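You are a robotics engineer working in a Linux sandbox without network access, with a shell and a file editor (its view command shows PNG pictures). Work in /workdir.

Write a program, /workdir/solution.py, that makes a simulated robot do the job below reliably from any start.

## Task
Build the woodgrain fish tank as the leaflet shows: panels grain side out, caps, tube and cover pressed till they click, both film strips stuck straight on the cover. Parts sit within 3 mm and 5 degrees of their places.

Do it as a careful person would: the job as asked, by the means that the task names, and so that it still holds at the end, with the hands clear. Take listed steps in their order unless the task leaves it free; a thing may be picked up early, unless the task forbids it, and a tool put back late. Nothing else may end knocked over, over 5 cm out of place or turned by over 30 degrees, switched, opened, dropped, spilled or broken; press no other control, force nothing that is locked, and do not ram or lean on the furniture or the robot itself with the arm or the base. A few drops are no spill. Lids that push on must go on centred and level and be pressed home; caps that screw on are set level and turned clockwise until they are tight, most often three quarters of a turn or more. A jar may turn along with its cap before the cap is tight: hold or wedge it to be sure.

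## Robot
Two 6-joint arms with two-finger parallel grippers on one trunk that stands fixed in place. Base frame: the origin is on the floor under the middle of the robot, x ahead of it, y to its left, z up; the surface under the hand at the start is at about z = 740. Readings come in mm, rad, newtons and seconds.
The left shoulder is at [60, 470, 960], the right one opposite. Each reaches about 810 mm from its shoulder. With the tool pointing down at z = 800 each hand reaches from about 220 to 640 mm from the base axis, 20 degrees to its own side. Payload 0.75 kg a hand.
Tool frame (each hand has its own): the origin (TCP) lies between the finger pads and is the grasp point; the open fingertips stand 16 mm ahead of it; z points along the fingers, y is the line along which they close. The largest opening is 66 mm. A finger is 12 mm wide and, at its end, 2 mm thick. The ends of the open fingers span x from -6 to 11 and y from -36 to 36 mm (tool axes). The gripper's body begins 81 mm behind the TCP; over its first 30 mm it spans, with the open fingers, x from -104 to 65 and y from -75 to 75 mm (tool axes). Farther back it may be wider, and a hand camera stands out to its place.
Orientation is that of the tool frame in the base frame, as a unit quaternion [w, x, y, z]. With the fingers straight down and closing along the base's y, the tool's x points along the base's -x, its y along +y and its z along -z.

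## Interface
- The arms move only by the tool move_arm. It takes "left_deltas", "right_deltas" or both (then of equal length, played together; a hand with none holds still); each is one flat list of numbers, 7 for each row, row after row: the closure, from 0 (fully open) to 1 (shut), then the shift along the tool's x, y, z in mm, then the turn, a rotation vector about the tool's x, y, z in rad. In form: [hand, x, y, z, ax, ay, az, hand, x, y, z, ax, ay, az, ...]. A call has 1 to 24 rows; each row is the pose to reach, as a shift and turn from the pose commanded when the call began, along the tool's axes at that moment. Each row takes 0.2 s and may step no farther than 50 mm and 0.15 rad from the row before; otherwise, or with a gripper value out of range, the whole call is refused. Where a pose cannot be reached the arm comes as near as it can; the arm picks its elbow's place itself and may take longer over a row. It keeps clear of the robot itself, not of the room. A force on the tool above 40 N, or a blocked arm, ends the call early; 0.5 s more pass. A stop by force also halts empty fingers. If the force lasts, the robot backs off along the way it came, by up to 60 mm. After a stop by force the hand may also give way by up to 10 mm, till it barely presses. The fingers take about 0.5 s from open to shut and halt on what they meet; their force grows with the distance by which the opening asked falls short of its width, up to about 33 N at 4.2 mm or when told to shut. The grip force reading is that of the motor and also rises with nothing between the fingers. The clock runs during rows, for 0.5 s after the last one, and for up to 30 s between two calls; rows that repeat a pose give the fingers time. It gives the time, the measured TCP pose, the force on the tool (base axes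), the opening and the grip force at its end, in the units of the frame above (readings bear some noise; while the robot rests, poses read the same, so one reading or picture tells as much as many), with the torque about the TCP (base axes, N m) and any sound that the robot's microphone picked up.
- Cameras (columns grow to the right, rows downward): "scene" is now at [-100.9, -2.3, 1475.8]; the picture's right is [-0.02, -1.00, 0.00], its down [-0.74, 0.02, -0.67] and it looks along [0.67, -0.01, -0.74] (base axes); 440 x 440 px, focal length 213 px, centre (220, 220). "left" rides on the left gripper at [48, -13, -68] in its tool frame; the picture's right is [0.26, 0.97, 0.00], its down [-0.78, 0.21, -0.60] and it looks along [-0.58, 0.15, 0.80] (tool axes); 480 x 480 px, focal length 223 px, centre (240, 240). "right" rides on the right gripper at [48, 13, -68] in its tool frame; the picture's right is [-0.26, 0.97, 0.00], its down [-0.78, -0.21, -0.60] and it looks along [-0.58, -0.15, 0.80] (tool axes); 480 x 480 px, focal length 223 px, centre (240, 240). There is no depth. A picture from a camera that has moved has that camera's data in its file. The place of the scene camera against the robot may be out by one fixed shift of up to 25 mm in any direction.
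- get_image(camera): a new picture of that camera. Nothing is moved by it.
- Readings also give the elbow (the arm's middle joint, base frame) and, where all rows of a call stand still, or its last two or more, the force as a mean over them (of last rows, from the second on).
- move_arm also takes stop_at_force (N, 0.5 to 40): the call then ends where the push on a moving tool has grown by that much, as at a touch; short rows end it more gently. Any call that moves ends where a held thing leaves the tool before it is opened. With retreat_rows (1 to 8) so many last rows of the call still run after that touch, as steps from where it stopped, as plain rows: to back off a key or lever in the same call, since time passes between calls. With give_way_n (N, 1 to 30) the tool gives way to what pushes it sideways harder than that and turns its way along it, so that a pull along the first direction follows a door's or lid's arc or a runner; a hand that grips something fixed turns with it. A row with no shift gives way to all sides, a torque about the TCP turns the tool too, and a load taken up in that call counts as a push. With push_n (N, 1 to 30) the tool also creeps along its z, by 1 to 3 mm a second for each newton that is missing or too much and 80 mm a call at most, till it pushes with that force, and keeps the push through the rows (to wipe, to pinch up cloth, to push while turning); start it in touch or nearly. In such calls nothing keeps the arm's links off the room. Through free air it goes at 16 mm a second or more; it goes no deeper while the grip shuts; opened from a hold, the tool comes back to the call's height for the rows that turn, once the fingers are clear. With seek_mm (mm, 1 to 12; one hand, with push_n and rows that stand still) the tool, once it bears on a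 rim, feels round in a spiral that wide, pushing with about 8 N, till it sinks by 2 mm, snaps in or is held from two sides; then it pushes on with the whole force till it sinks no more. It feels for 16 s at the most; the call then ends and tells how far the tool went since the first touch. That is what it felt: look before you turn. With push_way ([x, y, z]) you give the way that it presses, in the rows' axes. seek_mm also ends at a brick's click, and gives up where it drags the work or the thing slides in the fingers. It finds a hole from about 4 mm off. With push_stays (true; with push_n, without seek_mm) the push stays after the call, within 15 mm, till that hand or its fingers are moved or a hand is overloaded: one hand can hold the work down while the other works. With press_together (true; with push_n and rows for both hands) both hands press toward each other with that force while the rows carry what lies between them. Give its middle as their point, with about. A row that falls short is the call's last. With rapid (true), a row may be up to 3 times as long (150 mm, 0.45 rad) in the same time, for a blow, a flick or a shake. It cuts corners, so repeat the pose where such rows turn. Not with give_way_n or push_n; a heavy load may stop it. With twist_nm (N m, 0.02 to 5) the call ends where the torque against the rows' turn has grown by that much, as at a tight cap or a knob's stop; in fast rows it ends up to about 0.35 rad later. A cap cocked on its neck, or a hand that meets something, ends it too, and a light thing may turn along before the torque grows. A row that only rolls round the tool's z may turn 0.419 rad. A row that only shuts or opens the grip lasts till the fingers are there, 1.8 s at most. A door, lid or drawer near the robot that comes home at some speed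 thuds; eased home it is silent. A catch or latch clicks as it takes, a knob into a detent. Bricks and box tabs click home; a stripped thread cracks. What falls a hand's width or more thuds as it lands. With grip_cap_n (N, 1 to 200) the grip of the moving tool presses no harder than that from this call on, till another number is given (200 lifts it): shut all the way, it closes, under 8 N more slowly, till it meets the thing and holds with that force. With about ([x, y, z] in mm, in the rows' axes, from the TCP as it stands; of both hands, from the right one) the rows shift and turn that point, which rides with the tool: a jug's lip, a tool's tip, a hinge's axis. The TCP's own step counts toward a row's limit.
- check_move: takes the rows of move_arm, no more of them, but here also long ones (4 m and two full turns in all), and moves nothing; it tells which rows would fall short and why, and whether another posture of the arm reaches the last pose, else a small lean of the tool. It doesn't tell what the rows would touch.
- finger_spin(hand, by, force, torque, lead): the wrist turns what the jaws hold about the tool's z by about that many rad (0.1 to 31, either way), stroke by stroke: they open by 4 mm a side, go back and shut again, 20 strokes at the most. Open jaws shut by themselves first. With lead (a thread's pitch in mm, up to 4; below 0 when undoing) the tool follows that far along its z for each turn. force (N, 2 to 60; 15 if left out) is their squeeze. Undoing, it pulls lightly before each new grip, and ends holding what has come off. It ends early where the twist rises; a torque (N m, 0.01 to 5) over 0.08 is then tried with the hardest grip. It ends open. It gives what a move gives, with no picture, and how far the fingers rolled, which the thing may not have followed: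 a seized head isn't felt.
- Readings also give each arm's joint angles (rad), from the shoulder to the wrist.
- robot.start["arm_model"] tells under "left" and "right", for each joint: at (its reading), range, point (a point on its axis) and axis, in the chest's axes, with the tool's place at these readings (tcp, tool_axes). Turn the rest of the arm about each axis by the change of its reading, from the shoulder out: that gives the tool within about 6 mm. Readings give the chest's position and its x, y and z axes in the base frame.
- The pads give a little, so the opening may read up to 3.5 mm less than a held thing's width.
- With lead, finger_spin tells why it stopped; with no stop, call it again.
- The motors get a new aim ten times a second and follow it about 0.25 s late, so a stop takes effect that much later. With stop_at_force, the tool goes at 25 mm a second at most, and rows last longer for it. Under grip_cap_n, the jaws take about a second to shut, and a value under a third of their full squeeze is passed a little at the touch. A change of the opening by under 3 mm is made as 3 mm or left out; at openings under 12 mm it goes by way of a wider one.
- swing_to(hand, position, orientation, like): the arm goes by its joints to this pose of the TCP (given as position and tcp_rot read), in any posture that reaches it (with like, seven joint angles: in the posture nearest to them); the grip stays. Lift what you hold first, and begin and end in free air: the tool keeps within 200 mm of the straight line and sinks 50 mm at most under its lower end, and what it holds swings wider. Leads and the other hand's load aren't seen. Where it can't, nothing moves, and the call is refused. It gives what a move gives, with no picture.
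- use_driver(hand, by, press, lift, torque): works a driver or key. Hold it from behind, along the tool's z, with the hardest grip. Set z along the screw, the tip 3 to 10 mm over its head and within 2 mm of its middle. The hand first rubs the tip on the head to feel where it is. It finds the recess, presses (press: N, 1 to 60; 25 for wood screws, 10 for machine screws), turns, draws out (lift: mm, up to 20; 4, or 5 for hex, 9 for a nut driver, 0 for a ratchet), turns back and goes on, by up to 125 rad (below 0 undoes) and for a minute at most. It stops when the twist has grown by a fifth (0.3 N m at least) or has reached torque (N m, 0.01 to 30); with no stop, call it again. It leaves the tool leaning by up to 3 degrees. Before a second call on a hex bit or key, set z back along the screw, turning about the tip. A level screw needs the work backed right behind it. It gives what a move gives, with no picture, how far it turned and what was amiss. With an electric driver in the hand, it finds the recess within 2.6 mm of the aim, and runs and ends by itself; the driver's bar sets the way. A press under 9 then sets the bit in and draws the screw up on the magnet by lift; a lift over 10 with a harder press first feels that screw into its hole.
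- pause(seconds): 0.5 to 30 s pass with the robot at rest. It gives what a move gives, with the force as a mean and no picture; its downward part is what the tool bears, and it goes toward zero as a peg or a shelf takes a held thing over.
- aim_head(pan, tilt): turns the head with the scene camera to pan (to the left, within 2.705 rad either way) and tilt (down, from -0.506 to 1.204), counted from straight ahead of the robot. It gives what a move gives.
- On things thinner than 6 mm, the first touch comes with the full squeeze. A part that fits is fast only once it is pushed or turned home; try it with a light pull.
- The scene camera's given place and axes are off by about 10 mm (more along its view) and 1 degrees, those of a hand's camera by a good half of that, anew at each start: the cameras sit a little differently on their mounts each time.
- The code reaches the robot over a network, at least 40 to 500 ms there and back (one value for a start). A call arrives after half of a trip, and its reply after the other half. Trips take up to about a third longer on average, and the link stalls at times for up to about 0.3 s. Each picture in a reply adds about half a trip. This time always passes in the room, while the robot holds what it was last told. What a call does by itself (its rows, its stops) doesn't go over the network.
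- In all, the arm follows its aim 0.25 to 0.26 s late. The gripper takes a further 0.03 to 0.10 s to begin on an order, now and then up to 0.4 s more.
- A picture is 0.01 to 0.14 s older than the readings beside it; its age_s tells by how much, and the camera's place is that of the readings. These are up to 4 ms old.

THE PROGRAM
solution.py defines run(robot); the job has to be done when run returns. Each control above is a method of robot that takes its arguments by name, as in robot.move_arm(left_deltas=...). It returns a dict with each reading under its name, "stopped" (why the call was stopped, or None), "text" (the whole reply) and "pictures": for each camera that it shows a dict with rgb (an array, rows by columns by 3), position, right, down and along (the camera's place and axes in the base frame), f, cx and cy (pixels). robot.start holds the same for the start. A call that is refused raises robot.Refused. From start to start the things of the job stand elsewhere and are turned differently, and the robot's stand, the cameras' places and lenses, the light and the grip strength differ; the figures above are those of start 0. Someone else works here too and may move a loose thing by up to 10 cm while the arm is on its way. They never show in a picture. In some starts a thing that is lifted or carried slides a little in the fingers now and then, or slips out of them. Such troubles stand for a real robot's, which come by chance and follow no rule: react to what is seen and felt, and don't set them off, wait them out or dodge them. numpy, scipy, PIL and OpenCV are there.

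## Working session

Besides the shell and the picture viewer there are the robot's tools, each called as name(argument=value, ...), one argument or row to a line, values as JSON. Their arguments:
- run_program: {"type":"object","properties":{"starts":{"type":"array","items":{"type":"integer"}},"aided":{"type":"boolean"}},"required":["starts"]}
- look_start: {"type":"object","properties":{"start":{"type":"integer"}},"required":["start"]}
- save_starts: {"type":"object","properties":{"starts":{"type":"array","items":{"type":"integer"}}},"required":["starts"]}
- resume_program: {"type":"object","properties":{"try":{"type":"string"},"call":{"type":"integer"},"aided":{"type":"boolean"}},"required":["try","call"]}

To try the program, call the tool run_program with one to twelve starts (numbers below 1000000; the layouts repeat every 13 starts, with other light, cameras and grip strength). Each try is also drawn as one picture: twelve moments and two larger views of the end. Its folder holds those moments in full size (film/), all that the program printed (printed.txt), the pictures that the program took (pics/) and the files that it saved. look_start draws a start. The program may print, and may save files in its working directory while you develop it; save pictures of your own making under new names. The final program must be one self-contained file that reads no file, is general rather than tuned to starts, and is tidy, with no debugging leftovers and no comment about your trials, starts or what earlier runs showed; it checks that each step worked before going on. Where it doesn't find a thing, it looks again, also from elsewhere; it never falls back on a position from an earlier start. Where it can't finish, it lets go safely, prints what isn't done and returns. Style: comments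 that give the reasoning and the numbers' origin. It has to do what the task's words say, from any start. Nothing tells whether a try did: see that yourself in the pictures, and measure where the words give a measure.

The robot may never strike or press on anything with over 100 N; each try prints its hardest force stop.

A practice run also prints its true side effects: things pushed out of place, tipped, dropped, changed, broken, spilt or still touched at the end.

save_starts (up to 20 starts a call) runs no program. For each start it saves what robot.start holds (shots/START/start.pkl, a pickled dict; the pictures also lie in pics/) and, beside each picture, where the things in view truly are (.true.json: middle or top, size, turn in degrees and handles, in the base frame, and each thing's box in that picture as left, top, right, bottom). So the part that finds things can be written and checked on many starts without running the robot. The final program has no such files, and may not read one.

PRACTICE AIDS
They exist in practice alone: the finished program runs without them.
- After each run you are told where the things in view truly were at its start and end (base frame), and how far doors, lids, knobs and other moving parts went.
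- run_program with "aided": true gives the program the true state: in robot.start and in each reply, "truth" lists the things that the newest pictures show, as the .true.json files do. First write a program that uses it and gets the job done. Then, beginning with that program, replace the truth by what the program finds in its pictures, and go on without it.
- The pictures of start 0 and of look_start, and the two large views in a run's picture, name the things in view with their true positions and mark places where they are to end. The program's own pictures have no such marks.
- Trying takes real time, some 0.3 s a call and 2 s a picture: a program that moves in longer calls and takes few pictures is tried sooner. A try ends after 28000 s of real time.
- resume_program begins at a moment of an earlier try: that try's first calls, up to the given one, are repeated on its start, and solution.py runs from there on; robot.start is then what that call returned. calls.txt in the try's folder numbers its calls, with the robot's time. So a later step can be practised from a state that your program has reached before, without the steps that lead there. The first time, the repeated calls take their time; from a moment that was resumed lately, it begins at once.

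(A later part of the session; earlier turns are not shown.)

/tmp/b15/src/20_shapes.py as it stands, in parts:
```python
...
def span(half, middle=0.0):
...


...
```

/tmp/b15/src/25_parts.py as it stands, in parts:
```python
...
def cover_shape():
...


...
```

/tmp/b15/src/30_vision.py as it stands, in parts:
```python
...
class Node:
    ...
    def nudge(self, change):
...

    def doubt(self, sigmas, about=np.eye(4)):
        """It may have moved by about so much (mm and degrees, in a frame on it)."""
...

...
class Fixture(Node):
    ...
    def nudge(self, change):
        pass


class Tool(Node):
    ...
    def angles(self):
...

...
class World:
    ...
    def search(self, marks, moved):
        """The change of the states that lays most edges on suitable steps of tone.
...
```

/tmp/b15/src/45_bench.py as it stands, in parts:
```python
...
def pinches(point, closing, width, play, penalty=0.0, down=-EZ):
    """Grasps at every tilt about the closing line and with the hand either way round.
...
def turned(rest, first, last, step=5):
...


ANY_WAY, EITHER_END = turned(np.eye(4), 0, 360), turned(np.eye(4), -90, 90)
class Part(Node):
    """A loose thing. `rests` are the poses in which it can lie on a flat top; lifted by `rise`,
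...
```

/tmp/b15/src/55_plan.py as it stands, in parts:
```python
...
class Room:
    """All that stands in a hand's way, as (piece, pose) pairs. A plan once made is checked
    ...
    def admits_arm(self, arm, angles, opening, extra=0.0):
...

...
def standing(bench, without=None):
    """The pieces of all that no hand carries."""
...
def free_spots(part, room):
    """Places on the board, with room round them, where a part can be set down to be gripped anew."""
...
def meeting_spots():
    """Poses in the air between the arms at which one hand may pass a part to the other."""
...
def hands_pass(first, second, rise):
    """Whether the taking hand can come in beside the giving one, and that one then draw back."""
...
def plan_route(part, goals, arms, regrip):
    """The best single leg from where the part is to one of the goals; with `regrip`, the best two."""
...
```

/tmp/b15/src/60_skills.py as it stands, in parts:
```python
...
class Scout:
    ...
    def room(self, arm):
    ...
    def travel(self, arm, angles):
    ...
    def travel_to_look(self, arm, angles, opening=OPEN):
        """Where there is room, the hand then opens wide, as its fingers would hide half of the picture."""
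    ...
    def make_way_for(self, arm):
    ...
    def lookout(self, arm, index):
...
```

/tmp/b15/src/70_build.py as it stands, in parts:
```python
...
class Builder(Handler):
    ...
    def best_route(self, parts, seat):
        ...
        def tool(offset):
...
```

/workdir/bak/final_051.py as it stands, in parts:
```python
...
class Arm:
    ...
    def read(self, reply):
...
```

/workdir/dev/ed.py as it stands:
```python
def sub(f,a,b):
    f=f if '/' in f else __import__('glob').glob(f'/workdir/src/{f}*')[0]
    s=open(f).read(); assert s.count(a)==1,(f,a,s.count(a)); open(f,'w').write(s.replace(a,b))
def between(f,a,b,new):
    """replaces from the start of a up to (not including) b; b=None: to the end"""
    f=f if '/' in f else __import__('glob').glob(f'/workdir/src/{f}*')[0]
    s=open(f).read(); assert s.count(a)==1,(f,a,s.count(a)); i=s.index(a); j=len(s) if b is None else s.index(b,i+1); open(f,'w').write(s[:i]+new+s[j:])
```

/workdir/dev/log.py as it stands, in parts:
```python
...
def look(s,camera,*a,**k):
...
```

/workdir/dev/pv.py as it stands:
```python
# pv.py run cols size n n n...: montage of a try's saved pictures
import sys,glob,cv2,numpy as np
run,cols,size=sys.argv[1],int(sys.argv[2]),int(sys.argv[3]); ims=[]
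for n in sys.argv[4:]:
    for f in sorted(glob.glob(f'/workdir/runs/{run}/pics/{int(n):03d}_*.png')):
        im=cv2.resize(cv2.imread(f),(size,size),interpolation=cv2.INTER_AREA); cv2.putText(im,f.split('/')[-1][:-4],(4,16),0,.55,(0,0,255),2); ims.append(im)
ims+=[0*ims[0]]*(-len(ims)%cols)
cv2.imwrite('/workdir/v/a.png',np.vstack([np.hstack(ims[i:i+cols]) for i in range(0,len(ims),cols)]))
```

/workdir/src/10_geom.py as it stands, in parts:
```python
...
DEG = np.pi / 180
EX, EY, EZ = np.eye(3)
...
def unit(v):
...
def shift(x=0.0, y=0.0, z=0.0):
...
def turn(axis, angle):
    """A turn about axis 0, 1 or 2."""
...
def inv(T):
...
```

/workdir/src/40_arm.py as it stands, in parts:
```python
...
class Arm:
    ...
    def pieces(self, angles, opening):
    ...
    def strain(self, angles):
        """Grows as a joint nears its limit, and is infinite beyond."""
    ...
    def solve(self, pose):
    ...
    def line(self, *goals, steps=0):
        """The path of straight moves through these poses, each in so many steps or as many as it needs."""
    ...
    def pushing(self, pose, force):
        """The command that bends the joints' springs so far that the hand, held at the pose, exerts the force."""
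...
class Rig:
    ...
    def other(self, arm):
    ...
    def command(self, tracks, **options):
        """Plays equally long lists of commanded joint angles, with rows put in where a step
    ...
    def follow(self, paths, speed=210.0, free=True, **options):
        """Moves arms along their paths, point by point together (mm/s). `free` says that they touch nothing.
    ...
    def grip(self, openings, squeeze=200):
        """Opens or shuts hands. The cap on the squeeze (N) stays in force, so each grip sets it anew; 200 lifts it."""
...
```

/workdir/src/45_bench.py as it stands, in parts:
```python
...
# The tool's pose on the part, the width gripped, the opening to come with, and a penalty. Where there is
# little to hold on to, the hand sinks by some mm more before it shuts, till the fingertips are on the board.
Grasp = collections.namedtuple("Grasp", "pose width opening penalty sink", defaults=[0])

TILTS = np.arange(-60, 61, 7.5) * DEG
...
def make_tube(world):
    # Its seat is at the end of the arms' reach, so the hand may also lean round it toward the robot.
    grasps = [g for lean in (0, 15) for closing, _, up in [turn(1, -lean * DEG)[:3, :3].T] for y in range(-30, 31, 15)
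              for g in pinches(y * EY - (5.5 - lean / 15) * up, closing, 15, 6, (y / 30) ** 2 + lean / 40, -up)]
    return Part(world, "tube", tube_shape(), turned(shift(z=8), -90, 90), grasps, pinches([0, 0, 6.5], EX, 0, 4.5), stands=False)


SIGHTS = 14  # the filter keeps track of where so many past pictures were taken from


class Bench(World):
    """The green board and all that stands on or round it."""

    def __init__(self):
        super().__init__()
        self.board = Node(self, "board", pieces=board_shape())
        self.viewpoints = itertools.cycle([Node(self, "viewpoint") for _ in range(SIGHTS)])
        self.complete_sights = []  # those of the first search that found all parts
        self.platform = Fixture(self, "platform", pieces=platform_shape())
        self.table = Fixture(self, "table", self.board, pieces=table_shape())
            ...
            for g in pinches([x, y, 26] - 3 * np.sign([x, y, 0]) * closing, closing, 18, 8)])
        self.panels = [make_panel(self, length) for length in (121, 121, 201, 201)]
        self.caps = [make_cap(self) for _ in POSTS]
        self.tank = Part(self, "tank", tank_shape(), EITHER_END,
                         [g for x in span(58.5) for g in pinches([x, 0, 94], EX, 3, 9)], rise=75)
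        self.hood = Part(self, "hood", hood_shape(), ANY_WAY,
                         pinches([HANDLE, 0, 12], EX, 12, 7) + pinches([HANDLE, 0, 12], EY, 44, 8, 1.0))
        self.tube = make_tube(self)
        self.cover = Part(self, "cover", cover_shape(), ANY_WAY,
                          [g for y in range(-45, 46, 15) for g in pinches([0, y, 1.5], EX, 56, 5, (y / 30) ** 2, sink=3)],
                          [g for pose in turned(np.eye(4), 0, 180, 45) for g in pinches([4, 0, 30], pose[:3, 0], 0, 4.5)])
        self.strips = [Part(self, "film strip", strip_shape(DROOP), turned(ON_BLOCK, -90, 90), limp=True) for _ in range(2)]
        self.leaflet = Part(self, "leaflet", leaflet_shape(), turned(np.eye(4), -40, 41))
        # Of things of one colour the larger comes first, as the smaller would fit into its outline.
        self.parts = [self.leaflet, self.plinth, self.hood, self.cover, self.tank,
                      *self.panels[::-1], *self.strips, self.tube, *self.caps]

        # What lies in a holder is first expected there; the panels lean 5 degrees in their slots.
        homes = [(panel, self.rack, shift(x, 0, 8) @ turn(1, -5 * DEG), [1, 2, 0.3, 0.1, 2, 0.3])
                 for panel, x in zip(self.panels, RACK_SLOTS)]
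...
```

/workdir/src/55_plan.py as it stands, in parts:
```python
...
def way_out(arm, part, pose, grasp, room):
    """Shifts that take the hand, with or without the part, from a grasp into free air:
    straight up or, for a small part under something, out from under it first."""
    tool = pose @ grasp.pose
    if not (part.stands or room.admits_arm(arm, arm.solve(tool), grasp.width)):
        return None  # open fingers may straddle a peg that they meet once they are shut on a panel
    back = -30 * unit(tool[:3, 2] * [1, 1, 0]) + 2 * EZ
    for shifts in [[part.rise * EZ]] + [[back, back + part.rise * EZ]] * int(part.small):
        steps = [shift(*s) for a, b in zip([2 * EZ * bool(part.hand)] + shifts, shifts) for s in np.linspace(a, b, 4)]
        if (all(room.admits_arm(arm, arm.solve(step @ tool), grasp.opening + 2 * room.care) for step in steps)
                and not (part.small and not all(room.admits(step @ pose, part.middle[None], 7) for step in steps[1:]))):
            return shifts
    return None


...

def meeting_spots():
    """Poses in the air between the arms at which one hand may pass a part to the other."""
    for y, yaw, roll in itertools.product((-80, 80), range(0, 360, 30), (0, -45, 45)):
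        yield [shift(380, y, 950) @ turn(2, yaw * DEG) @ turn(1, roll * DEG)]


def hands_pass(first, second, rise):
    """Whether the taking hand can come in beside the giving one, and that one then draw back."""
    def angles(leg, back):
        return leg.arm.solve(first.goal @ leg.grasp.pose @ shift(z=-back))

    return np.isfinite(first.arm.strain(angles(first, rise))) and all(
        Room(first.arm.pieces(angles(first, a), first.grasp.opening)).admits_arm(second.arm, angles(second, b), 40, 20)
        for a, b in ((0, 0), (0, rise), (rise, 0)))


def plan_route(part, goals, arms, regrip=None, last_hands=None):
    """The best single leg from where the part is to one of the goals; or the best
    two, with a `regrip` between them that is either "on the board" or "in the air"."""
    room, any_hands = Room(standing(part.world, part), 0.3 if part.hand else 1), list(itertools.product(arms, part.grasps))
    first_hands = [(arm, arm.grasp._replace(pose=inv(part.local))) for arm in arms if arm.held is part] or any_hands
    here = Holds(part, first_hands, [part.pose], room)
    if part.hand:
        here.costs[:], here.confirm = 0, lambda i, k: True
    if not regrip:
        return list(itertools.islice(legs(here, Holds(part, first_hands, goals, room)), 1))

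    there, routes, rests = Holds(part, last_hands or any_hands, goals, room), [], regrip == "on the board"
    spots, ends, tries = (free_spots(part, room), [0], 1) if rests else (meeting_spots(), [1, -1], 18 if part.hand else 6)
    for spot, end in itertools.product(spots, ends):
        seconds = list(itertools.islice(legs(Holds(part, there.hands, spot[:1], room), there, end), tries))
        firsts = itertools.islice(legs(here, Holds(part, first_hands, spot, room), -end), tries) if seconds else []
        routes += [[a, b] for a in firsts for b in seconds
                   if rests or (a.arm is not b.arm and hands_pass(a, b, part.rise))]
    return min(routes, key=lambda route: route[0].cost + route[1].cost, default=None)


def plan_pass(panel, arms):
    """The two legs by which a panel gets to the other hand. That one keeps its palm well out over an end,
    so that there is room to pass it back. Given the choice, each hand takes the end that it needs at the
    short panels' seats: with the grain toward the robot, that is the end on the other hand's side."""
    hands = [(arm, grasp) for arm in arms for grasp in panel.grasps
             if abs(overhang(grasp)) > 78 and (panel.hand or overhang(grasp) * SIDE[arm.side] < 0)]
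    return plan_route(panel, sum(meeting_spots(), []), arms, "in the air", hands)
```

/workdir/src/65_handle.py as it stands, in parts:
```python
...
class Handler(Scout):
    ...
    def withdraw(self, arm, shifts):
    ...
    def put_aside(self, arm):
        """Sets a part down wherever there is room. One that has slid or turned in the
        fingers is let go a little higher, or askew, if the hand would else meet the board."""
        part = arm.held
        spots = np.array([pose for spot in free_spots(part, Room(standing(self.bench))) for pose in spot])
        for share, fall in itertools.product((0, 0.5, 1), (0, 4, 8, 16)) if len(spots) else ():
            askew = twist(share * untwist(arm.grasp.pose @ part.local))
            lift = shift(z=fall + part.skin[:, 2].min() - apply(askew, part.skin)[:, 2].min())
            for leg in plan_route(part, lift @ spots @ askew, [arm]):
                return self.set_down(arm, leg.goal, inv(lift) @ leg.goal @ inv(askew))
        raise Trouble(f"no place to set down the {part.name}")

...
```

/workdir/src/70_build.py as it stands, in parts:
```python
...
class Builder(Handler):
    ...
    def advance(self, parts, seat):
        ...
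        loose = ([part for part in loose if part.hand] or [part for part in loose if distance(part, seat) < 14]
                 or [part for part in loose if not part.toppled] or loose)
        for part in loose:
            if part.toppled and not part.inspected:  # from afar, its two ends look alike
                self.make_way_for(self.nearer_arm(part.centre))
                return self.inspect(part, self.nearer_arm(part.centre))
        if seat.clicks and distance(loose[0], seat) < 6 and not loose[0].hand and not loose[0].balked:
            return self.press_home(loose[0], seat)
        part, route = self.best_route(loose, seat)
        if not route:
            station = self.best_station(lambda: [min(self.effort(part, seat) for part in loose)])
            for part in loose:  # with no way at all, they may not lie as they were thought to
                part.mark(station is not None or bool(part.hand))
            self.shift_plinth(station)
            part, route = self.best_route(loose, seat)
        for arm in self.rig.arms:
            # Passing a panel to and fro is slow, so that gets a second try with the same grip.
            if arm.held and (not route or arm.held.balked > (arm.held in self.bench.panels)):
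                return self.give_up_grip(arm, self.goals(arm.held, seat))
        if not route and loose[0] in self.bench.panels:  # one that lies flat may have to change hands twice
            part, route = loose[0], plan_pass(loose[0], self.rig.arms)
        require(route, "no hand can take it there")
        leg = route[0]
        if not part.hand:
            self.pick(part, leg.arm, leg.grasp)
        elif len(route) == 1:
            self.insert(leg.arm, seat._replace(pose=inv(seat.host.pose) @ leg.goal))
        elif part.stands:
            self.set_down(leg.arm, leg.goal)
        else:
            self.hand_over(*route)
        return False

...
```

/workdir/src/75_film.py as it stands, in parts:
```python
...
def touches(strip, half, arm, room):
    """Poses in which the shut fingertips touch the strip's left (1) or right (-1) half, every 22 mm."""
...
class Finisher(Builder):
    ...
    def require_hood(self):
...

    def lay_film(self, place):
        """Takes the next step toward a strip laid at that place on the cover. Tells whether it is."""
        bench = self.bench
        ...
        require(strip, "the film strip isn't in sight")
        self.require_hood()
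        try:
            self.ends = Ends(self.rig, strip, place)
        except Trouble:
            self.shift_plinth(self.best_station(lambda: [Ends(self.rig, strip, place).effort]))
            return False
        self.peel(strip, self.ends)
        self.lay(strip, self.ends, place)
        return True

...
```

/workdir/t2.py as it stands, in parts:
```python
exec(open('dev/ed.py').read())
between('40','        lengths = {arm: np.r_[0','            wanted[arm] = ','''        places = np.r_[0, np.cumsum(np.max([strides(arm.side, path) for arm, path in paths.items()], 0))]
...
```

View /workdir/v/a.png

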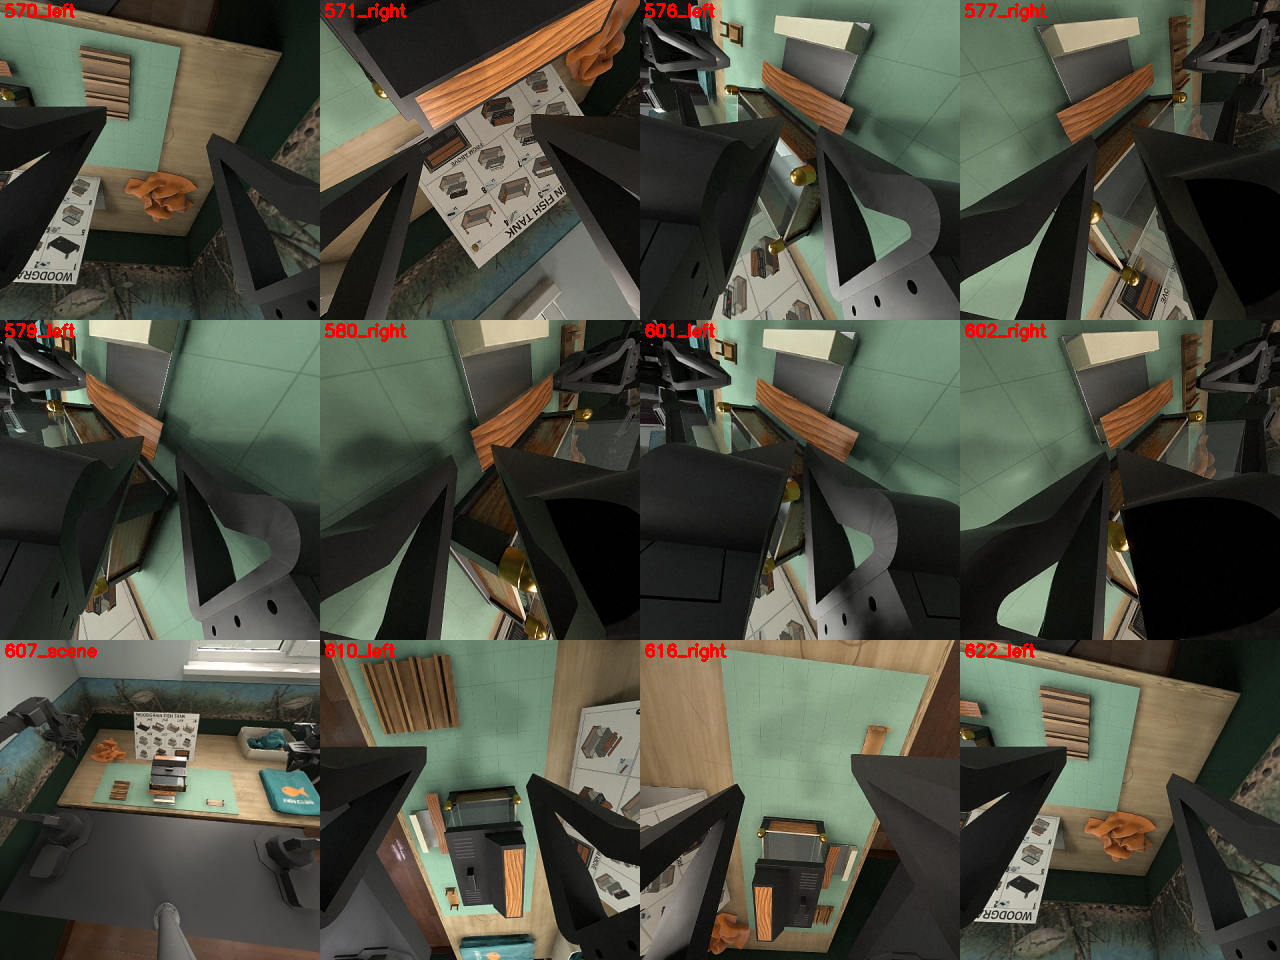

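```bash
cd /workdir
python3 - <<'EOF'
import glob,re
for f in sorted(glob.glob('/workdir/runs/0[2-5]*/dbg.txt')):
    L=open(f).read().split('\n'); step=''
    for i,l in enumerate(L):
        if '=====' in l: step=l.split('=====')[1].split('clock')[0]
        if 'left the tool' in l or 'slipped out' in l:
            nxt=next((x for x in L[i:] if ' find ' in x),'')
            print(f.split('/')[3],step,l[:60],'|',nxt[:80],'|',open(f.replace('dbg','printed')).read()[:25].strip())
EOF
cat dev/dry.py; cat exp/drop.py exp/flat.py
```

```text
027_start45  14 lay_film   [470] TROUBLE the film strip has slipped out |  | .found and not part.seate
027_start45  14 lay_film   [474]   >> stopped in row 6 (left hand): the held thing left |  | .found and not part.seate
027_start50  14 lay_film       require(self.see_strip(strip, ends.between(), BEND, [3,  |  | .found and not part.seate
027_start51  8 advance cap  [330]   >> stopped in row 3 (right hand): the held thing lef | [348] find cap False [-61. 107.  77.   0.  -1.  92.] 3s | Gave up: the cap has turn
027_start7  13 advance cover  [401]   >> stopped in row 7 (right hand): the held thing lef | [414] find cover True [ -33. -300.   -1.    0.   -0.    1.]  | The fish tank is built.
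c
029_start55  10 advance tank  [405]   >> stopped in row 6 (left hand): the held thing left | [418] find tank False [ 84. 156. 104.   1.  -2.   0.] 2s | Gave up: a part isn't in
029_start55  13 advance cover  [546]   >> stopped in row 17 (right hand): the held thing le | [559] find cover False [ 47. -17. 235.   3.  -5.   0.] 6s | Gave up: a part isn't in
030_start53  [383]   >> stopped in row 12 (left hand): the held thing lef |  | clicks 1 24 4.5
calls 383
032_start55  7 advance cap  [406]   >> stopped in row 3 (right hand): the held thing lef | [443] find plinth True [  76. -168.   20.   -5.    4.  -23.] 5s | Gave up: no hand can take
032_start55  7 advance cap  [430]   >> stopped in row 8 (right hand): the held thing lef | [443] find plinth True [  76. -168.   20.   -5.    4.  -23.] 5s | Gave up: no hand can take
032_start57  9 advance cap  [303]   >> stopped in row 2 (right hand): the held thing lef | [332] find cap True [ 180. -213.   -1.   12.   89.  -12.]  | Gave up: a part isn't in
032_start57  14 lay_film   [705] TROUBLE the film strip has slipped out | [728] find film strip False [-136.   -0.   24.   -0.    0.    0.]  | Gave up: a part isn't in
032_start63  14 lay_film   [549] TROUBLE the film strip has slipped out | [572] find film strip False [-135.   -0.   24.   -0.   -0.   -0.]  | Gave up: a part isn't in
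032_start65  13 advance cover  [469]   >> stopped in row 6 (right hand): the held thing lef | [483] find cover True [ -45. -341.   -0.    1.   -0.  175.] 2s | The fish tank is built.
c
033_start57  13 advance cover  [631]   >> stopped in row 24 (right hand): the held thing le | [645] find cover False [-185. -266.  330.   -1.    1.    1.] 3s | Gave up: a part isn't in
033_start58  7 advance cap  [256]   >> stopped in row 1 (right hand): the held thing lef | [315] find cap True [121. -78.   1.   0.   0.  -0.]  | The fish tank is built.
c
033_start61  13 advance cover  [443]   >> stopped in row 5 (right hand): the held thing lef | [457] find cover True [   0. -301.   -1.    0.    0.   -4.]  | Gave up: no hand can take
034_start57  9 advance cap  [356]   >> stopped in row 6 (right hand): the held thing lef | [371] find cap True [-130. -199.    8.   34.   85.  -34.]  | The fish tank is built.
c
034_start57  9 advance cap  [404]   >> stopped in row 3 (right hand): the held thing lef | [420] find cap True [-120. -190.    8.   70.   69.  -70.]  | The fish tank is built.
c
034_start79  12 advance hood  [373]   >> stopped in row 5 (right hand): the held thing lef | [389] find hood True [ 130. -307.    1.    0.   -0.   79.] 2s | The fish tank is built.
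c
035_start94  14 advance cover  [478]   >> stopped in row 7 (right hand): the held thing lef | [492] find cover True [ -37. -302.   -0.    0.    0.   -6.]  | Gave up: no hand can take
035_start94  14 advance cover  [501]   >> stopped in row 8 (right hand): the held thing lef | [515] find cover False [  36. -244.  166.    1.  -11.   -3.] 3s | Gave up: no hand can take
035_start95  7 advance cap  [316]   >> stopped in row 3 (right hand): the held thing lef |  | The fish tank is built.
c
037_start112  2 advance long panel  [62]   >> stopped in row 8 (left hand): the held thing left  | [77] find long panel True [253. 145.  -3.   6. -89.   6.] 4s | Gave up: no hand can take
037_start113  14 advance cover  [391]   >> stopped in row 5 (right hand): the held thing lef | [405] find cover True [ -31. -301.   -0.    0.   -0.   -1.] 3s | The fish tank is built.
c
040_start122  2 advance long panel  [51]   >> stopped in row 7 (left hand): the held thing left  | [66] find long panel True [159. 135. -13.  -2.  82.   2.] 36s | Gave up: no hand can take
040_start142  13 advance tube  [594]   >> stopped in row 3 (right hand): the held thing lef |  | Gave up: the tube has tur
040_start142  13 advance tube  [701]   >> stopped in row 3 (right hand): the held thing lef |  | Gave up: the tube has tur
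041_start147  3 advance long panel  [117]   >> stopped in row 8 (left hand): the held thing left | [132] find long panel True [-132.  143.   -1.  -55.  -71.  -60.] 27s | Gave up: the other hand m
042_start151  11 advance tank  [342]   >> stopped in row 5 (left hand): the held thing left | [358] find tank True [ 89. 272.  -1.  -0.  -0.   0.]  | The fish tank is built.
c
042_start152  15 lay_film   [703] TROUBLE the film strip has slipped out | [728] find film strip False [-136.    1.   24.   -0.    0.    0.] 22s | Gave up: no hand can take
043_start157  2 advance long panel  [51]   >> stopped in row 6 (left hand): the held thing left  | [66] find long panel True [-48. 272.   8.   0. -10.  -0.]  | The fish tank is built.
c
043_start164  12 advance hood  [328]   >> stopped in row 6 (right hand): the held thing lef | [344] find hood True [ 102. -353.    1.    1.   -0.    0.] 3s | The fish tank is built.
c
043_start166  2 advance long panel  [64]   >> stopped in row 6 (left hand): the held thing left  | [79] find long panel False [-51. 280.  69.   0.  -4.  -0.] 116s | Gave up: no hand can take
046_start184  4 advance short panel  [113]   >> stopped in row 5 (left hand): the held thing left | [129] find short panel True [-124.  273.    8.   -0.    0.    0.]  | 
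047_start191  14 advance cover  [398]   >> stopped in row 6 (right hand): the held thing lef | [412] find cover True [  37. -287.   -0.    0.   -0.  -13.] 2s | Gave up: the film strip d
050_start208  2 advance long panel  [48]   >> stopped in row 7 (left hand): the held thing left  | [63] find long panel True [-45. 272.  16.  -1. -81.  -1.] 37s | The fish tank is built.
c
050_start211  12 advance hood  [334]   >> stopped in row 7 (right hand): the held thing lef | [351] find hood True [ 171. -338.    0.   -1.    7.   -5.]  | The fish tank is built.
c
# the real planner with ideal motion and perfect knowledge
exec(open('/workdir/dev/ck.py').read())
import time,types
EV=[]
def follow(s,paths,*a,**k):
    for arm,p in paths.items():
        if not np.isfinite(arm.strain(np.array(p))).all(): EV.append('!limit')
        arm.stand(arm.reading_for(p[-1]),arm.width); arm.aim=arm.tool.joints
    return True
def command(s,tracks,**k):
    for arm in tracks: arm.stand(arm.tool.joints,max(arm.opening,arm.grasp.width if arm.held else 0))
    return True
Rig.follow,Rig.command=follow,command; Arm.feels=lambda s,g: True
Scout.look=lambda s,c: types.SimpleNamespace(supports=collections.defaultdict(lambda:(1,50)))
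def press(s,a,most): s.rig.clicks+=most==36; most==36 and EV.append(f"P{a.side[0]}{np.degrees(np.arccos(-a.tool.pose[2,2])):.0f}")
Builder.press=press
def see_strip(s,strip,pose,bend,sig): strip.pieces,strip.found,strip.seated=strip_shape(bend),True,True; strip.put(s.bench.cover,inv(s.bench.cover.pose)@pose,sig); return True
Finisher.see_strip=see_strip
def tr(n,f):
    g=getattr(Finisher,n)
    def w(*a,**k):
        EV.append(f(*a)); r=g(*a,**k)
        for x in a[0].rig.arms: command(None,[x])
        return r
    setattr(Finisher,n,w)
tr('pick',lambda s,p,a,g:p.name.split()[-1][:3]+a.side[0].upper()); tr('slide',lambda s,p,l:'slide'); tr('hand_over',lambda *a:'>ho'); tr('set_down',lambda *a:'>set'); tr('peel',lambda *a:'film')
def ti(s,*a): Exception.__init__(s,*a); EV.append(f'!{a[0]}')
Trouble.__init__=ti
def dry(layout):
    b,rig,head=staged(layout); r=NoRobot(); r.start=rig.robot.start; h=Worker(r); h.bench,h.rig,h.head=b,rig,head
    h.lenses={a:View(r.start['pictures'][a.side],a.camera) for a in rig.arms}
    for a in rig.arms:
        b.cov[a.tool.states,a.tool.states]*=0.01; a.aim=PARK; a.adrift=False
    EV.clear(); return h
Scout.search=lambda s,*a: None
Ends.lower=lambda s,f,hs: s.move([f],[(0,0,hs[-1])],20)
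# lets go of some parts in mid-air, to practise finding and taking them again
_clasp=Builder.clasp; DROPS={}
def clasp(s,arm,part,grasp):
    r=_clasp(s,arm,part,grasp)
    if not DROPS:
        g=DROPS['g']=np.random.default_rng(int(abs(s.first['left_position'][2]*977+s.first['right_position'][1]*131)))
        DROPS['todo']=[s.bench.panels[g.integers(4)],*g.choice([s.bench.tank,s.bench.hood,s.bench.tube,s.bench.cover,s.bench.cover],2,replace=False)]
    if r and part in DROPS['todo']:
        DROPS['todo']=[p for p in DROPS['todo'] if p is not part]; part.fuse=int(DROPS['g'].choice([DROPS['g'].integers(2,5),DROPS['g'].integers(8,24)]))
    return r
Builder.clasp=clasp
_cm2=Rig.command
def cm2(s,tracks,**k):
    arm=next((a for a in tracks if a.held and hasattr(a.held,'fuse')),None)
    if arm and len(tracks)==1 and len(tracks[arm])>3 and np.abs(tracks[arm][-1]-arm.aim).max()>0.03:
        part,track=arm.held,tracks[arm]
        if part.fuse>=len(track)-3: part.fuse-=len(track)-3
        else:
            j=part.fuse; del part.fuse; track=track[:j+3]; wide=1-min(arm.grasp.width+7,66)/66
            if j>19: _cm2(s,{arm:track[:10]}); track=track[10:]; j-=10
            def rows(c,f=arm.rows):
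                r=np.reshape(f(c),(-1,7)); r[-3:,0]=wide; return r.ravel().tolist()
            arm.rows=rows; _cm2(s,{arm:track},**k); del arm.rows
            _cm2(s,{arm:[arm.tool.joints]*4}); arm.adrift=True
            dbg('DROP',part.name,apply(part.pose,part.middle)); return False
    return _cm2(s,tracks,**k)
Rig.command=cm2
# lets one panel fall flat on the board; only the panels are built
LAST=99
_ins3=Builder.insert; FLAT={}
def ins3(s,arm,seat):
    b=s.bench; part=arm.held
    if not FLAT:
        FLAT['g']=g=np.random.default_rng(int(abs(s.first['left_position'][2]*977+s.first['right_position'][1]*131))); FLAT['n']=int(g.integers(4))
    if sum(p.seated for p in b.panels)==FLAT['n']:
        FLAT['n']=-1; g=FLAT['g']; room=Room(standing(b)); s.make_way_for(arm)
        for _ in range(4000):
            P=b.board.pose@shift(g.uniform(-130,130),g.uniform(-380,380),25)@turn(2,g.uniform(0,6.3))@turn(1,0.45)
            q=arm.solve(P@inv(part.local))
            if np.isfinite(arm.strain(q)) and room.admits(P,part.skin,20) and room.admits(shift(z=-12)@P@turn(1,1.1),part.skin,8) and s.room(arm).admits_arm(arm,q,30,8): break
        s.travel(arm,q); s.rig.grip({arm:30}); s.rig.grip({arm:0}); dbg('DROP',part.name,apply(inv(b.board.pose)@P,part.middle)); raise Trouble('dropped on purpose')
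    _ins3(s,arm,seat)
Builder.insert=ins3
```

```bash
cd /workdir && python3 - <<'EOF'
import glob,re
for f in sorted(glob.glob('/workdir/runs/049*/dbg.txt')+glob.glob('/workdir/runs/050*/dbg.txt')):
    out=[]
    for l in open(f):
        if 'lay_film' in l: out.append('|')
        m=re.search(r'move \(0, np.float64\(([-0-9.e]+)\), ([-0-9.]+)\)',l)
        if m: out.append(f'{float(m[1]):.1f}')
    print(f.split('/')[3][-3:],*out)
EOF
grep -n "slipped out" -B12 runs/042_start152/dbg.txt | cut -c1-170 | head -16
```

```text
191 | 1.1 2.0 2.2 2.1 0.2 2.0 1.5 1.8 1.8 1.6 | 0.3 1.8 1.8 1.9 0.0 2.1 1.2 1.1 1.1 1.2
195 | 1.0 2.4 2.5 2.7 0.1 2.5 1.9 2.0 2.1 2.2 | 0.7 2.2 2.3 2.3 -0.3 1.5 1.7 1.9 1.8 1.9
196 | 0.3 1.7 1.6 1.7 -0.6 0.7 1.2 1.4 1.3 1.3 | 0.5 1.8 1.9 2.0 -0.2 1.4 1.2 1.8 1.8 1.8
197 | 1.0 1.2 1.2 1.3 -1.0 1.0 0.3 0.3 0.5 0.4 | 1.3 1.7 1.7 1.7 0.2 1.4 1.3 1.4 1.5 1.6 0.4 1.4 1.4 1.5 1.5 1.7
198 | 0.3 1.5 1.7 1.5 -0.3 1.5 0.8 0.7 0.8 1.0 | 1.1 1.8 1.8 1.8 0.2 1.8 0.9 1.0 0.9 1.1
199 | 0.6 1.8 1.9 1.9 -0.8 0.5 0.8 1.0 1.0 1.0 | 0.9 1.5 1.6 1.8 0.1 1.4 1.3 1.4 1.6 1.4
201 | 1.4 1.6 1.5 1.5 -0.1 1.2 1.0 1.1 1.2 1.2 | 0.5 1.9 1.9 1.9 0.6 1.7 1.8 1.7 0.2 2.1 1.0 1.1 1.0 1.1
202 | 1.1 1.2 1.2 1.4 0.1 1.4 0.4 0.3 0.3 0.5 | 1.2 1.6 1.7 1.6 0.4 2.6 1.1 1.1 1.1 1.2
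203 | 0.7 1.9 1.8 2.1 0.2 1.7 1.5 1.6 1.5 1.6 | 0.6 1.6 1.6 1.6 -0.5 1.1 1.3 1.3 1.4 1.4
204 | 0.8 1.5 1.7 1.7 -0.4 1.9 1.0 1.0 1.2 1.3 | 0.7 1.4 1.3 1.4 -0.2 1.8 0.8 0.9 1.0 1.0
205 | 0.1 2.1 2.1 2.4 -0.3 2.1 1.5 1.4 1.5 1.5 | 0.5 0.8 0.8 1.0 0.1 1.4 0.3 0.6 0.5 0.7
206 | 1.2 1.9 2.1 1.9 -0.4 1.7 1.4 1.5 1.5 1.4 | 0.7 2.5 2.6 2.9 -0.8 1.7 1.9 2.2 2.4 2.2
207 | 0.8 1.4 1.4 1.5 0.3 1.8 0.9 1.0 0.9 0.9 | 1.0 1.6 1.6 1.7 -0.1 1.8 1.2 1.1 1.3 1.3
208 | 0.6 2.1 2.3 2.4 -0.3 1.9 1.7 1.7 1.7 1.7 | 0.9 2.0 2.1 2.2 -0.0 1.5 1.7 1.7 1.7 1.8
209 | 0.4 1.6 1.8 1.9 -0.5 1.0 1.0 1.0 1.1 1.1 | 1.0 1.4 1.4 1.6 0.7 2.4 1.0 1.1 1.0 1.1
210 | 1.3 2.0 2.0 2.0 0.6 2.1 1.4 1.5 1.5 1.6 | 1.4 1.7 1.8 1.9 0.3 2.6 1.3 1.4 1.6 1.6
211 | 1.1 1.4 1.4 1.6 -0.2 1.4 0.8 0.8 1.2 1.0 | 1.2 1.4 1.5 1.5 0.5 1.9 0.9 0.9 1.0 1.0
590-[694] move (0, np.float64(-2.1909133706736714), 14) [ 0.7 -0.7 12.2  0.8  0.1  0.1] [2.5 0.5 0.9] [-1.4 -1.  -1.5] [(526, 27, 923, 0), (364, 43, 772, 0)] 4s
591-[695] move (0, np.float64(0.5738752472288966), 10) [-0.7 -0.3 10.   0.5 -0.1  0.1] [ 3.1 -1.7 -1.3] [-2.  -0.6 -1.1] [(523, 28, 923, 0), (364, 43, 772, 0)] 5s
592-[696]   look l 0.70/270 film strip 0.26/70
593-[697]   look r 0.66/252 finger* 0.00/17 film strip 0.31/58
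594-[697] see_strip 0.28125 [ 1.9  0.1 12.3  0.1 -0.1 -2.1] 2s
595-[698] move (0, np.float64(1.0438699986148017), 7) [ 0.   0.6  6.5 -0.4 -0.   0.2] [-1.4 -0.9 -1.3] [ 5.6  2.9 -0.4] [(523, 29, 922, 1), (364, 43, 772, 0)] 4s
596-[699] move (0, np.float64(2.1761939868395026), 4.5) [-0.   0.8  6.1 -0.6 -0.2  0.2] [ 1.7 -1.8  0.3] [ 3.1  2.9 -0.7] [(522, 28, 921, 1), (364, 43, 772, 0)] 4s
597-[700] move (0, np.float64(2.354794885493073), 2.5) [-0.2  0.   4.4 -0.2 -0.4  0.3] [ 2.3 -1.7 -1. ] [-4.   0.7 -2.1] [(522, 27, 920, 1), (364, 43, 772, 0)] 4s
598-[701] move (0, np.float64(2.3246475953085626), -1) [ 0.1 -0.1  4.  -0.2 -0.2  0.1] [ 0.7 -2.8  1.4] [-1.7  0.7  0. ] [(523, 27, 919, 0), (364, 43, 772, 0)] 4s
599-[702]   look l 0.59/316 cover 0.28/36 short panel 0.62/60 film strip 0.37/83
600-[703]   look r 0.57/286 finger* 0.00/18 film strip 0.18/79
601-[703] see_strip 0.2777777777777778 [-0.3  0.  -0.1 -0.2  0.  -0.3] 3s
602:[703] TROUBLE the film strip has slipped out
```

```bash
cd /workdir && python3 - <<'EOF'
import cv2,numpy as np
def crop(run,n,cx,cy,h):
    im=cv2.imread(f'/workdir/runs/{run}/pics/{n}.png'); return cv2.resize(im[max(cy-h,0):cy+h,max(cx-h,0):cx+h],(420,420),interpolation=cv2.INTER_CUBIC)
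g=lambda im:(255*(im/255.)**0.6).astype(np.uint8)
a=[g(crop('051_start213','504_right',195,160,90)),g(crop('051_start213','506_right',100,80,80)),g(crop('051_start213','521_right',305,265,65))]
b=[crop('051_start218','579_left',240,170,110),crop('051_start218','580_right',240,170,110),crop('051_start218','602_right',240,150,110)]
cv2.imwrite('/workdir/v/a.png',np.vstack([np.hstack(a),np.hstack(b)]))
EOF
```

```text
(no output)
```

View /workdir/v/a.png

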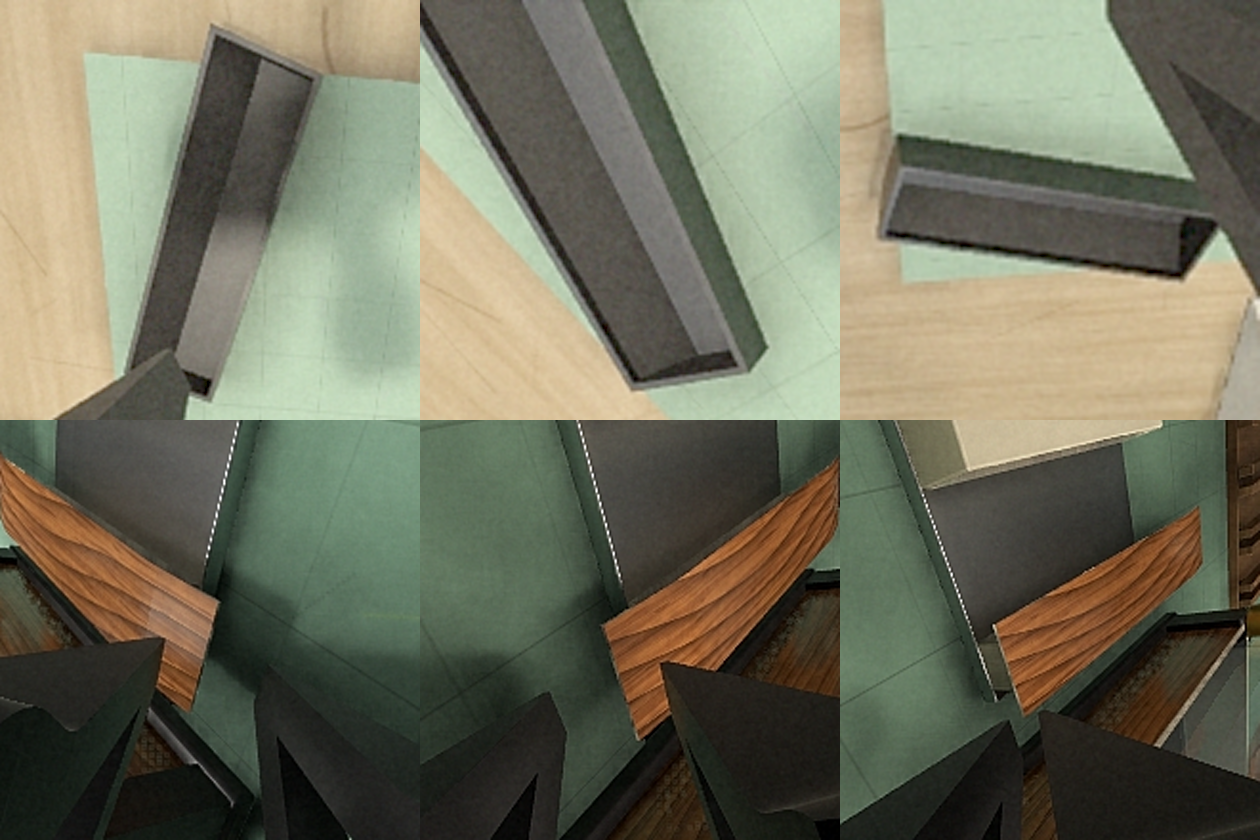

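```bash
cd /workdir
python3 - <<'EOF'
exec(open('dev/ed.py').read())
sub('25','''till the fingertips are on the board.
Grasp = collections.namedtuple("Grasp", "pose width opening penalty sink", defaults=[0])''','''till the fingertips are on the board.
# `inside` says that a finger reaches into the part.
Grasp = collections.namedtuple("Grasp", "pose width opening penalty sink inside", defaults=[0, False])''')
sub('25','''

SIGHTS = 14''' if False else '''pinches([0, 0, 6.5], EX, 0, 4.5), stands=False)
''','''pinches([0, 0, 6.5], EX, 0, 4.5), stands=False)


UPSIDE_DOWN = shift(z=30) @ turn(1, np.pi)  # the cover on its flat top


def make_cover(world):
    grasps = [g for y in range(-45, 46, 15) for g in pinches([0, y, 1.5], EX, 56, 5, (y / 30) ** 2, sink=3)]
    # One that has fallen over is taken by an end wall, from its open side. Up to a tilt of
    # 45 degrees, a finger can go 18 mm in there and still keep 5 mm from the other walls.
    grasps += [g._replace(pose=g.pose @ shift(z=18), inside=True)
               for y in span(93.5) for g in pinches([2, y, 0], EY, 3, 8, 2, EZ) if g.pose[2, 2] > 0.7]
    presses = [g for pose in turned(np.eye(4), 0, 180, 45) for g in pinches([4, 0, 30], pose[:3, 0], 0, 4.5)]
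    return Part(world, "cover", cover_shape(), ANY_WAY, grasps, presses)
''')
between('45','        self.cover = Part(self, "cover"','        self.strips = [','''        self.cover = make_cover(self)
''')
sub('55','''    straight up or, for a small part under something, out from under it first."""''','''    straight up; along the fingers if one is inside the part; or, for a small part under something, out from under it first."""''')
sub('55','''    back = -30 * unit(tool[:3, 2] * [1, 1, 0]) + 2 * EZ
    for shifts in [[part.rise * EZ]] + [[back, back + part.rise * EZ]] * int(part.small):''','''    back, up = -30 * unit(tool[:3, 2] * [1, 1, 0]) + 2 * EZ, part.rise * (-tool[:3, 2] if grasp.inside else EZ)
    for shifts in [[up]] + [[back, back + up]] * int(part.small):''')
between('55','def meeting_spots():','def hands_pass(','''def meeting_spots(sideways=False):
    """Poses in the air between the arms at which one hand may pass a part to the other. To take it from
    opposite sides, the hands come about level, and need 80 mm more height for their palms."""
    z, rolls = (1030, (70, 90, 110, -70, -90, -110)) if sideways else (950, (0, -45, 45))
    for y, yaw, roll in itertools.product((-80, 80), range(0, 360, 30), rolls):
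        yield [shift(380, y, z) @ turn(2, yaw * DEG) @ turn(1, roll * DEG)]


''')
sub('55','''    return np.isfinite(first.arm.strain(angles(first, rise))) and all(
        Room(first.arm.pieces(angles(first, a), first.grasp.opening)).admits_arm(second.arm, angles(second, b), 40, 20)''','''    opening = max(second.grasp.opening, 40)
    return np.isfinite(first.arm.strain(angles(first, rise))) and all(
        Room(first.arm.pieces(angles(first, a), first.grasp.opening)).admits_arm(second.arm, angles(second, b), opening, 20)''')
sub('55','''    spots, ends, tries = (free_spots(part, room), [0], 1) if rests else (meeting_spots(), [1, -1], 18 if part.hand else 6)
''','''    spots = free_spots(part, room) if rests else meeting_spots(part is part.world.cover)
    ends, tries = ([0], 1) if rests else ([1, -1], 18 if part.hand else 6)
''')
sub('55','''    return plan_route(panel, sum(meeting_spots(), []), arms, "in the air", hands)
''','''    return plan_route(panel, sum(meeting_spots(), []), arms, "in the air", hands)


def plan_righting(cover, arms):
    """The two legs by which a cover that has fallen over gets into a hand the right way up."""
    if any(arm.grasp.inside for arm in arms if arm.held is cover) or (not cover.hand and cover.pose[2, 2] < 0.9):
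        hands = [(arm, grasp) for arm in arms for grasp in cover.grasps if not grasp.inside]
        return plan_route(cover, sum(meeting_spots(), []), arms, "in the air", hands)
    return None
''')
sub('65','''        spots = np.array([pose for spot in free_spots(part, Room(standing(self.bench))) for pose in spot])
''','''        lying = UPSIDE_DOWN if arm.grasp.inside else np.eye(4)
        spots = np.array([pose @ lying for spot in free_spots(part, Room(standing(self.bench))) for pose in spot])
''')
sub('70','''        part, route = self.best_route(loose, seat)
        if not route:
''','''        route = loose[0] is self.bench.cover and plan_righting(loose[0], self.rig.arms)
        part, route = (loose[0], route) if route else self.best_route(loose, seat)
        if not route:
''')
sub('70','''        elif part.stands:
            self.set_down''','''        elif part.stands and not leg.grasp.inside:
            self.set_down''')
sub('75','''    def lay_film(self, place):''','''    def slide_back(self, strip, way):
        """Drags a strip along the block with the shut fingertips; they grip it better than the wax does."""
        half = np.sign(way @ strip.pose[:3, 1])
        arm = self.rig.left if half > 0 else self.rig.right
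        self.make_way_for(arm)
        pose = touches(strip, half, arm, self.room(arm))[1]  # ahead of the middle, so that it trails straight
        self.rig.grip({arm: 0.0})
        self.travel(arm, arm.solve(shift(z=25) @ pose))
        self.rig.follow({arm: arm.line(pose)}, 35, free=False)
        self.rig.command({arm: [arm.pushing(shift(*share * way) @ pose, -3 * EZ) for share in np.linspace(-0.3, 1.3, 17).clip(0, 1)]})
        self.withdraw(arm, [45 * EZ])
        strip.nudge([0, half * np.linalg.norm(way), 0, 0, 0, 0])
        strip.doubt([2, 6, 0, 0, 0, 2])
        self.travel_to_look(arm, self.lookout(arm, 2))
        self.look(arm.camera)

    def lay_film(self, place):''')
sub('75','''        self.require_hood()
        try:
''','''        self.require_hood()
        # A strip that was put back clings to the finger and is drawn along, till one end is too short to get under.
        off = (inv(bench.block.pose) @ strip.pose)[1, 3]
        if abs(off) > 7:
            self.slide_back(strip, -off * bench.block.pose[:3, 1])
            return False
        try:
''')
EOF
cat dev/ck.py; ls runs/050_start204/*.pkl; grep "=====" runs/050_start204/dbg.txt | tail -7
```

```text
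# offline: h=at('018_start7/ck393.pkl')
exec(open('/workdir/dev/fake.py').read())
np.set_printoptions(precision=1,suppress=True,linewidth=200)
class NoRobot:
    Refused=KeyError
def at(f,cls=None):
    C=pickle.load(open('/workdir/runs/'+f,'rb')); r=NoRobot(); r.start=C['start']; h=(cls or Finisher)(r); w=h.bench; w.cov=C['cov']; h.more=C['more']
    for n,(par,loc,q,found) in zip(w.nodes,C['snap']):
        n.parent=None if par is None else w.nodes[par]; n.local=loc; n.found=found
        if q is not None: n.joints=q; n.weights=n.basis(q)
    for p,s in zip(w.parts,C['seated']): p.seated=s
    for a,(a.aim,a.opening,held,g,a.friction.state,a.friction.cov) in zip(h.rig.arms,C['arms']): a.held=None if held is None else w.nodes[held]; a.grasp=g and Grasp(*g)
    return h
def hits(b,arm,pose,opening,skip=()):
    q=arm.solve(pose); P,M=arm.cloud(q,opening); out=[f'{float(arm.strain(q)):.1f}']
    for nd in b.solids():
        if not nd.hand and nd not in skip:
            R=Room([(pc,nd.pose) for pc in nd.pieces])
            if not R.admits(pose,P,M): out.append((nd.name,next(p.round().astype(int).tolist() for p,m in zip(P,M) if not R.admits(pose,[p],m))))
    return out
runs/050_start204/ck136.pkl
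runs/050_start204/ck165.pkl
runs/050_start204/ck198.pkl
runs/050_start204/ck228.pkl
runs/050_start204/ck270.pkl
runs/050_start204/ck29.pkl
runs/050_start204/ck304.pkl
runs/050_start204/ck330.pkl
runs/050_start204/ck365.pkl
runs/050_start204/ck395.pkl
runs/050_start204/ck42.pkl
runs/050_start204/ck431.pkl
runs/050_start204/ck471.pkl
runs/050_start204/ck502.pkl
runs/050_start204/ck543.pkl
runs/050_start204/ck573.pkl
runs/050_start204/ck68.pkl
runs/050_start204/ck93.pkl
runs/050_start204/log.pkl
[395] ===== 14 advance cover clock None
[431] ===== 15 lay_film  clock None
[471] ===== 16 press_film  clock 1014.5
[502] ===== 17 lay_film  clock None
[543] ===== 18 press_film  clock 1174.0
[573] ===== 19 retire  clock None
[573] ===== 20 retire  clock NoneTraceback (most recent call last):
  File "<stdin>", line 2, in <module>
  File "<string>", line 3, in sub
AssertionError: ('/workdir/src/25_parts.py', 'till the fingertips are on the board.\nGrasp = collections.namedtuple("Grasp", "pose width opening penalty sink", defaults=[0])', 0)
```

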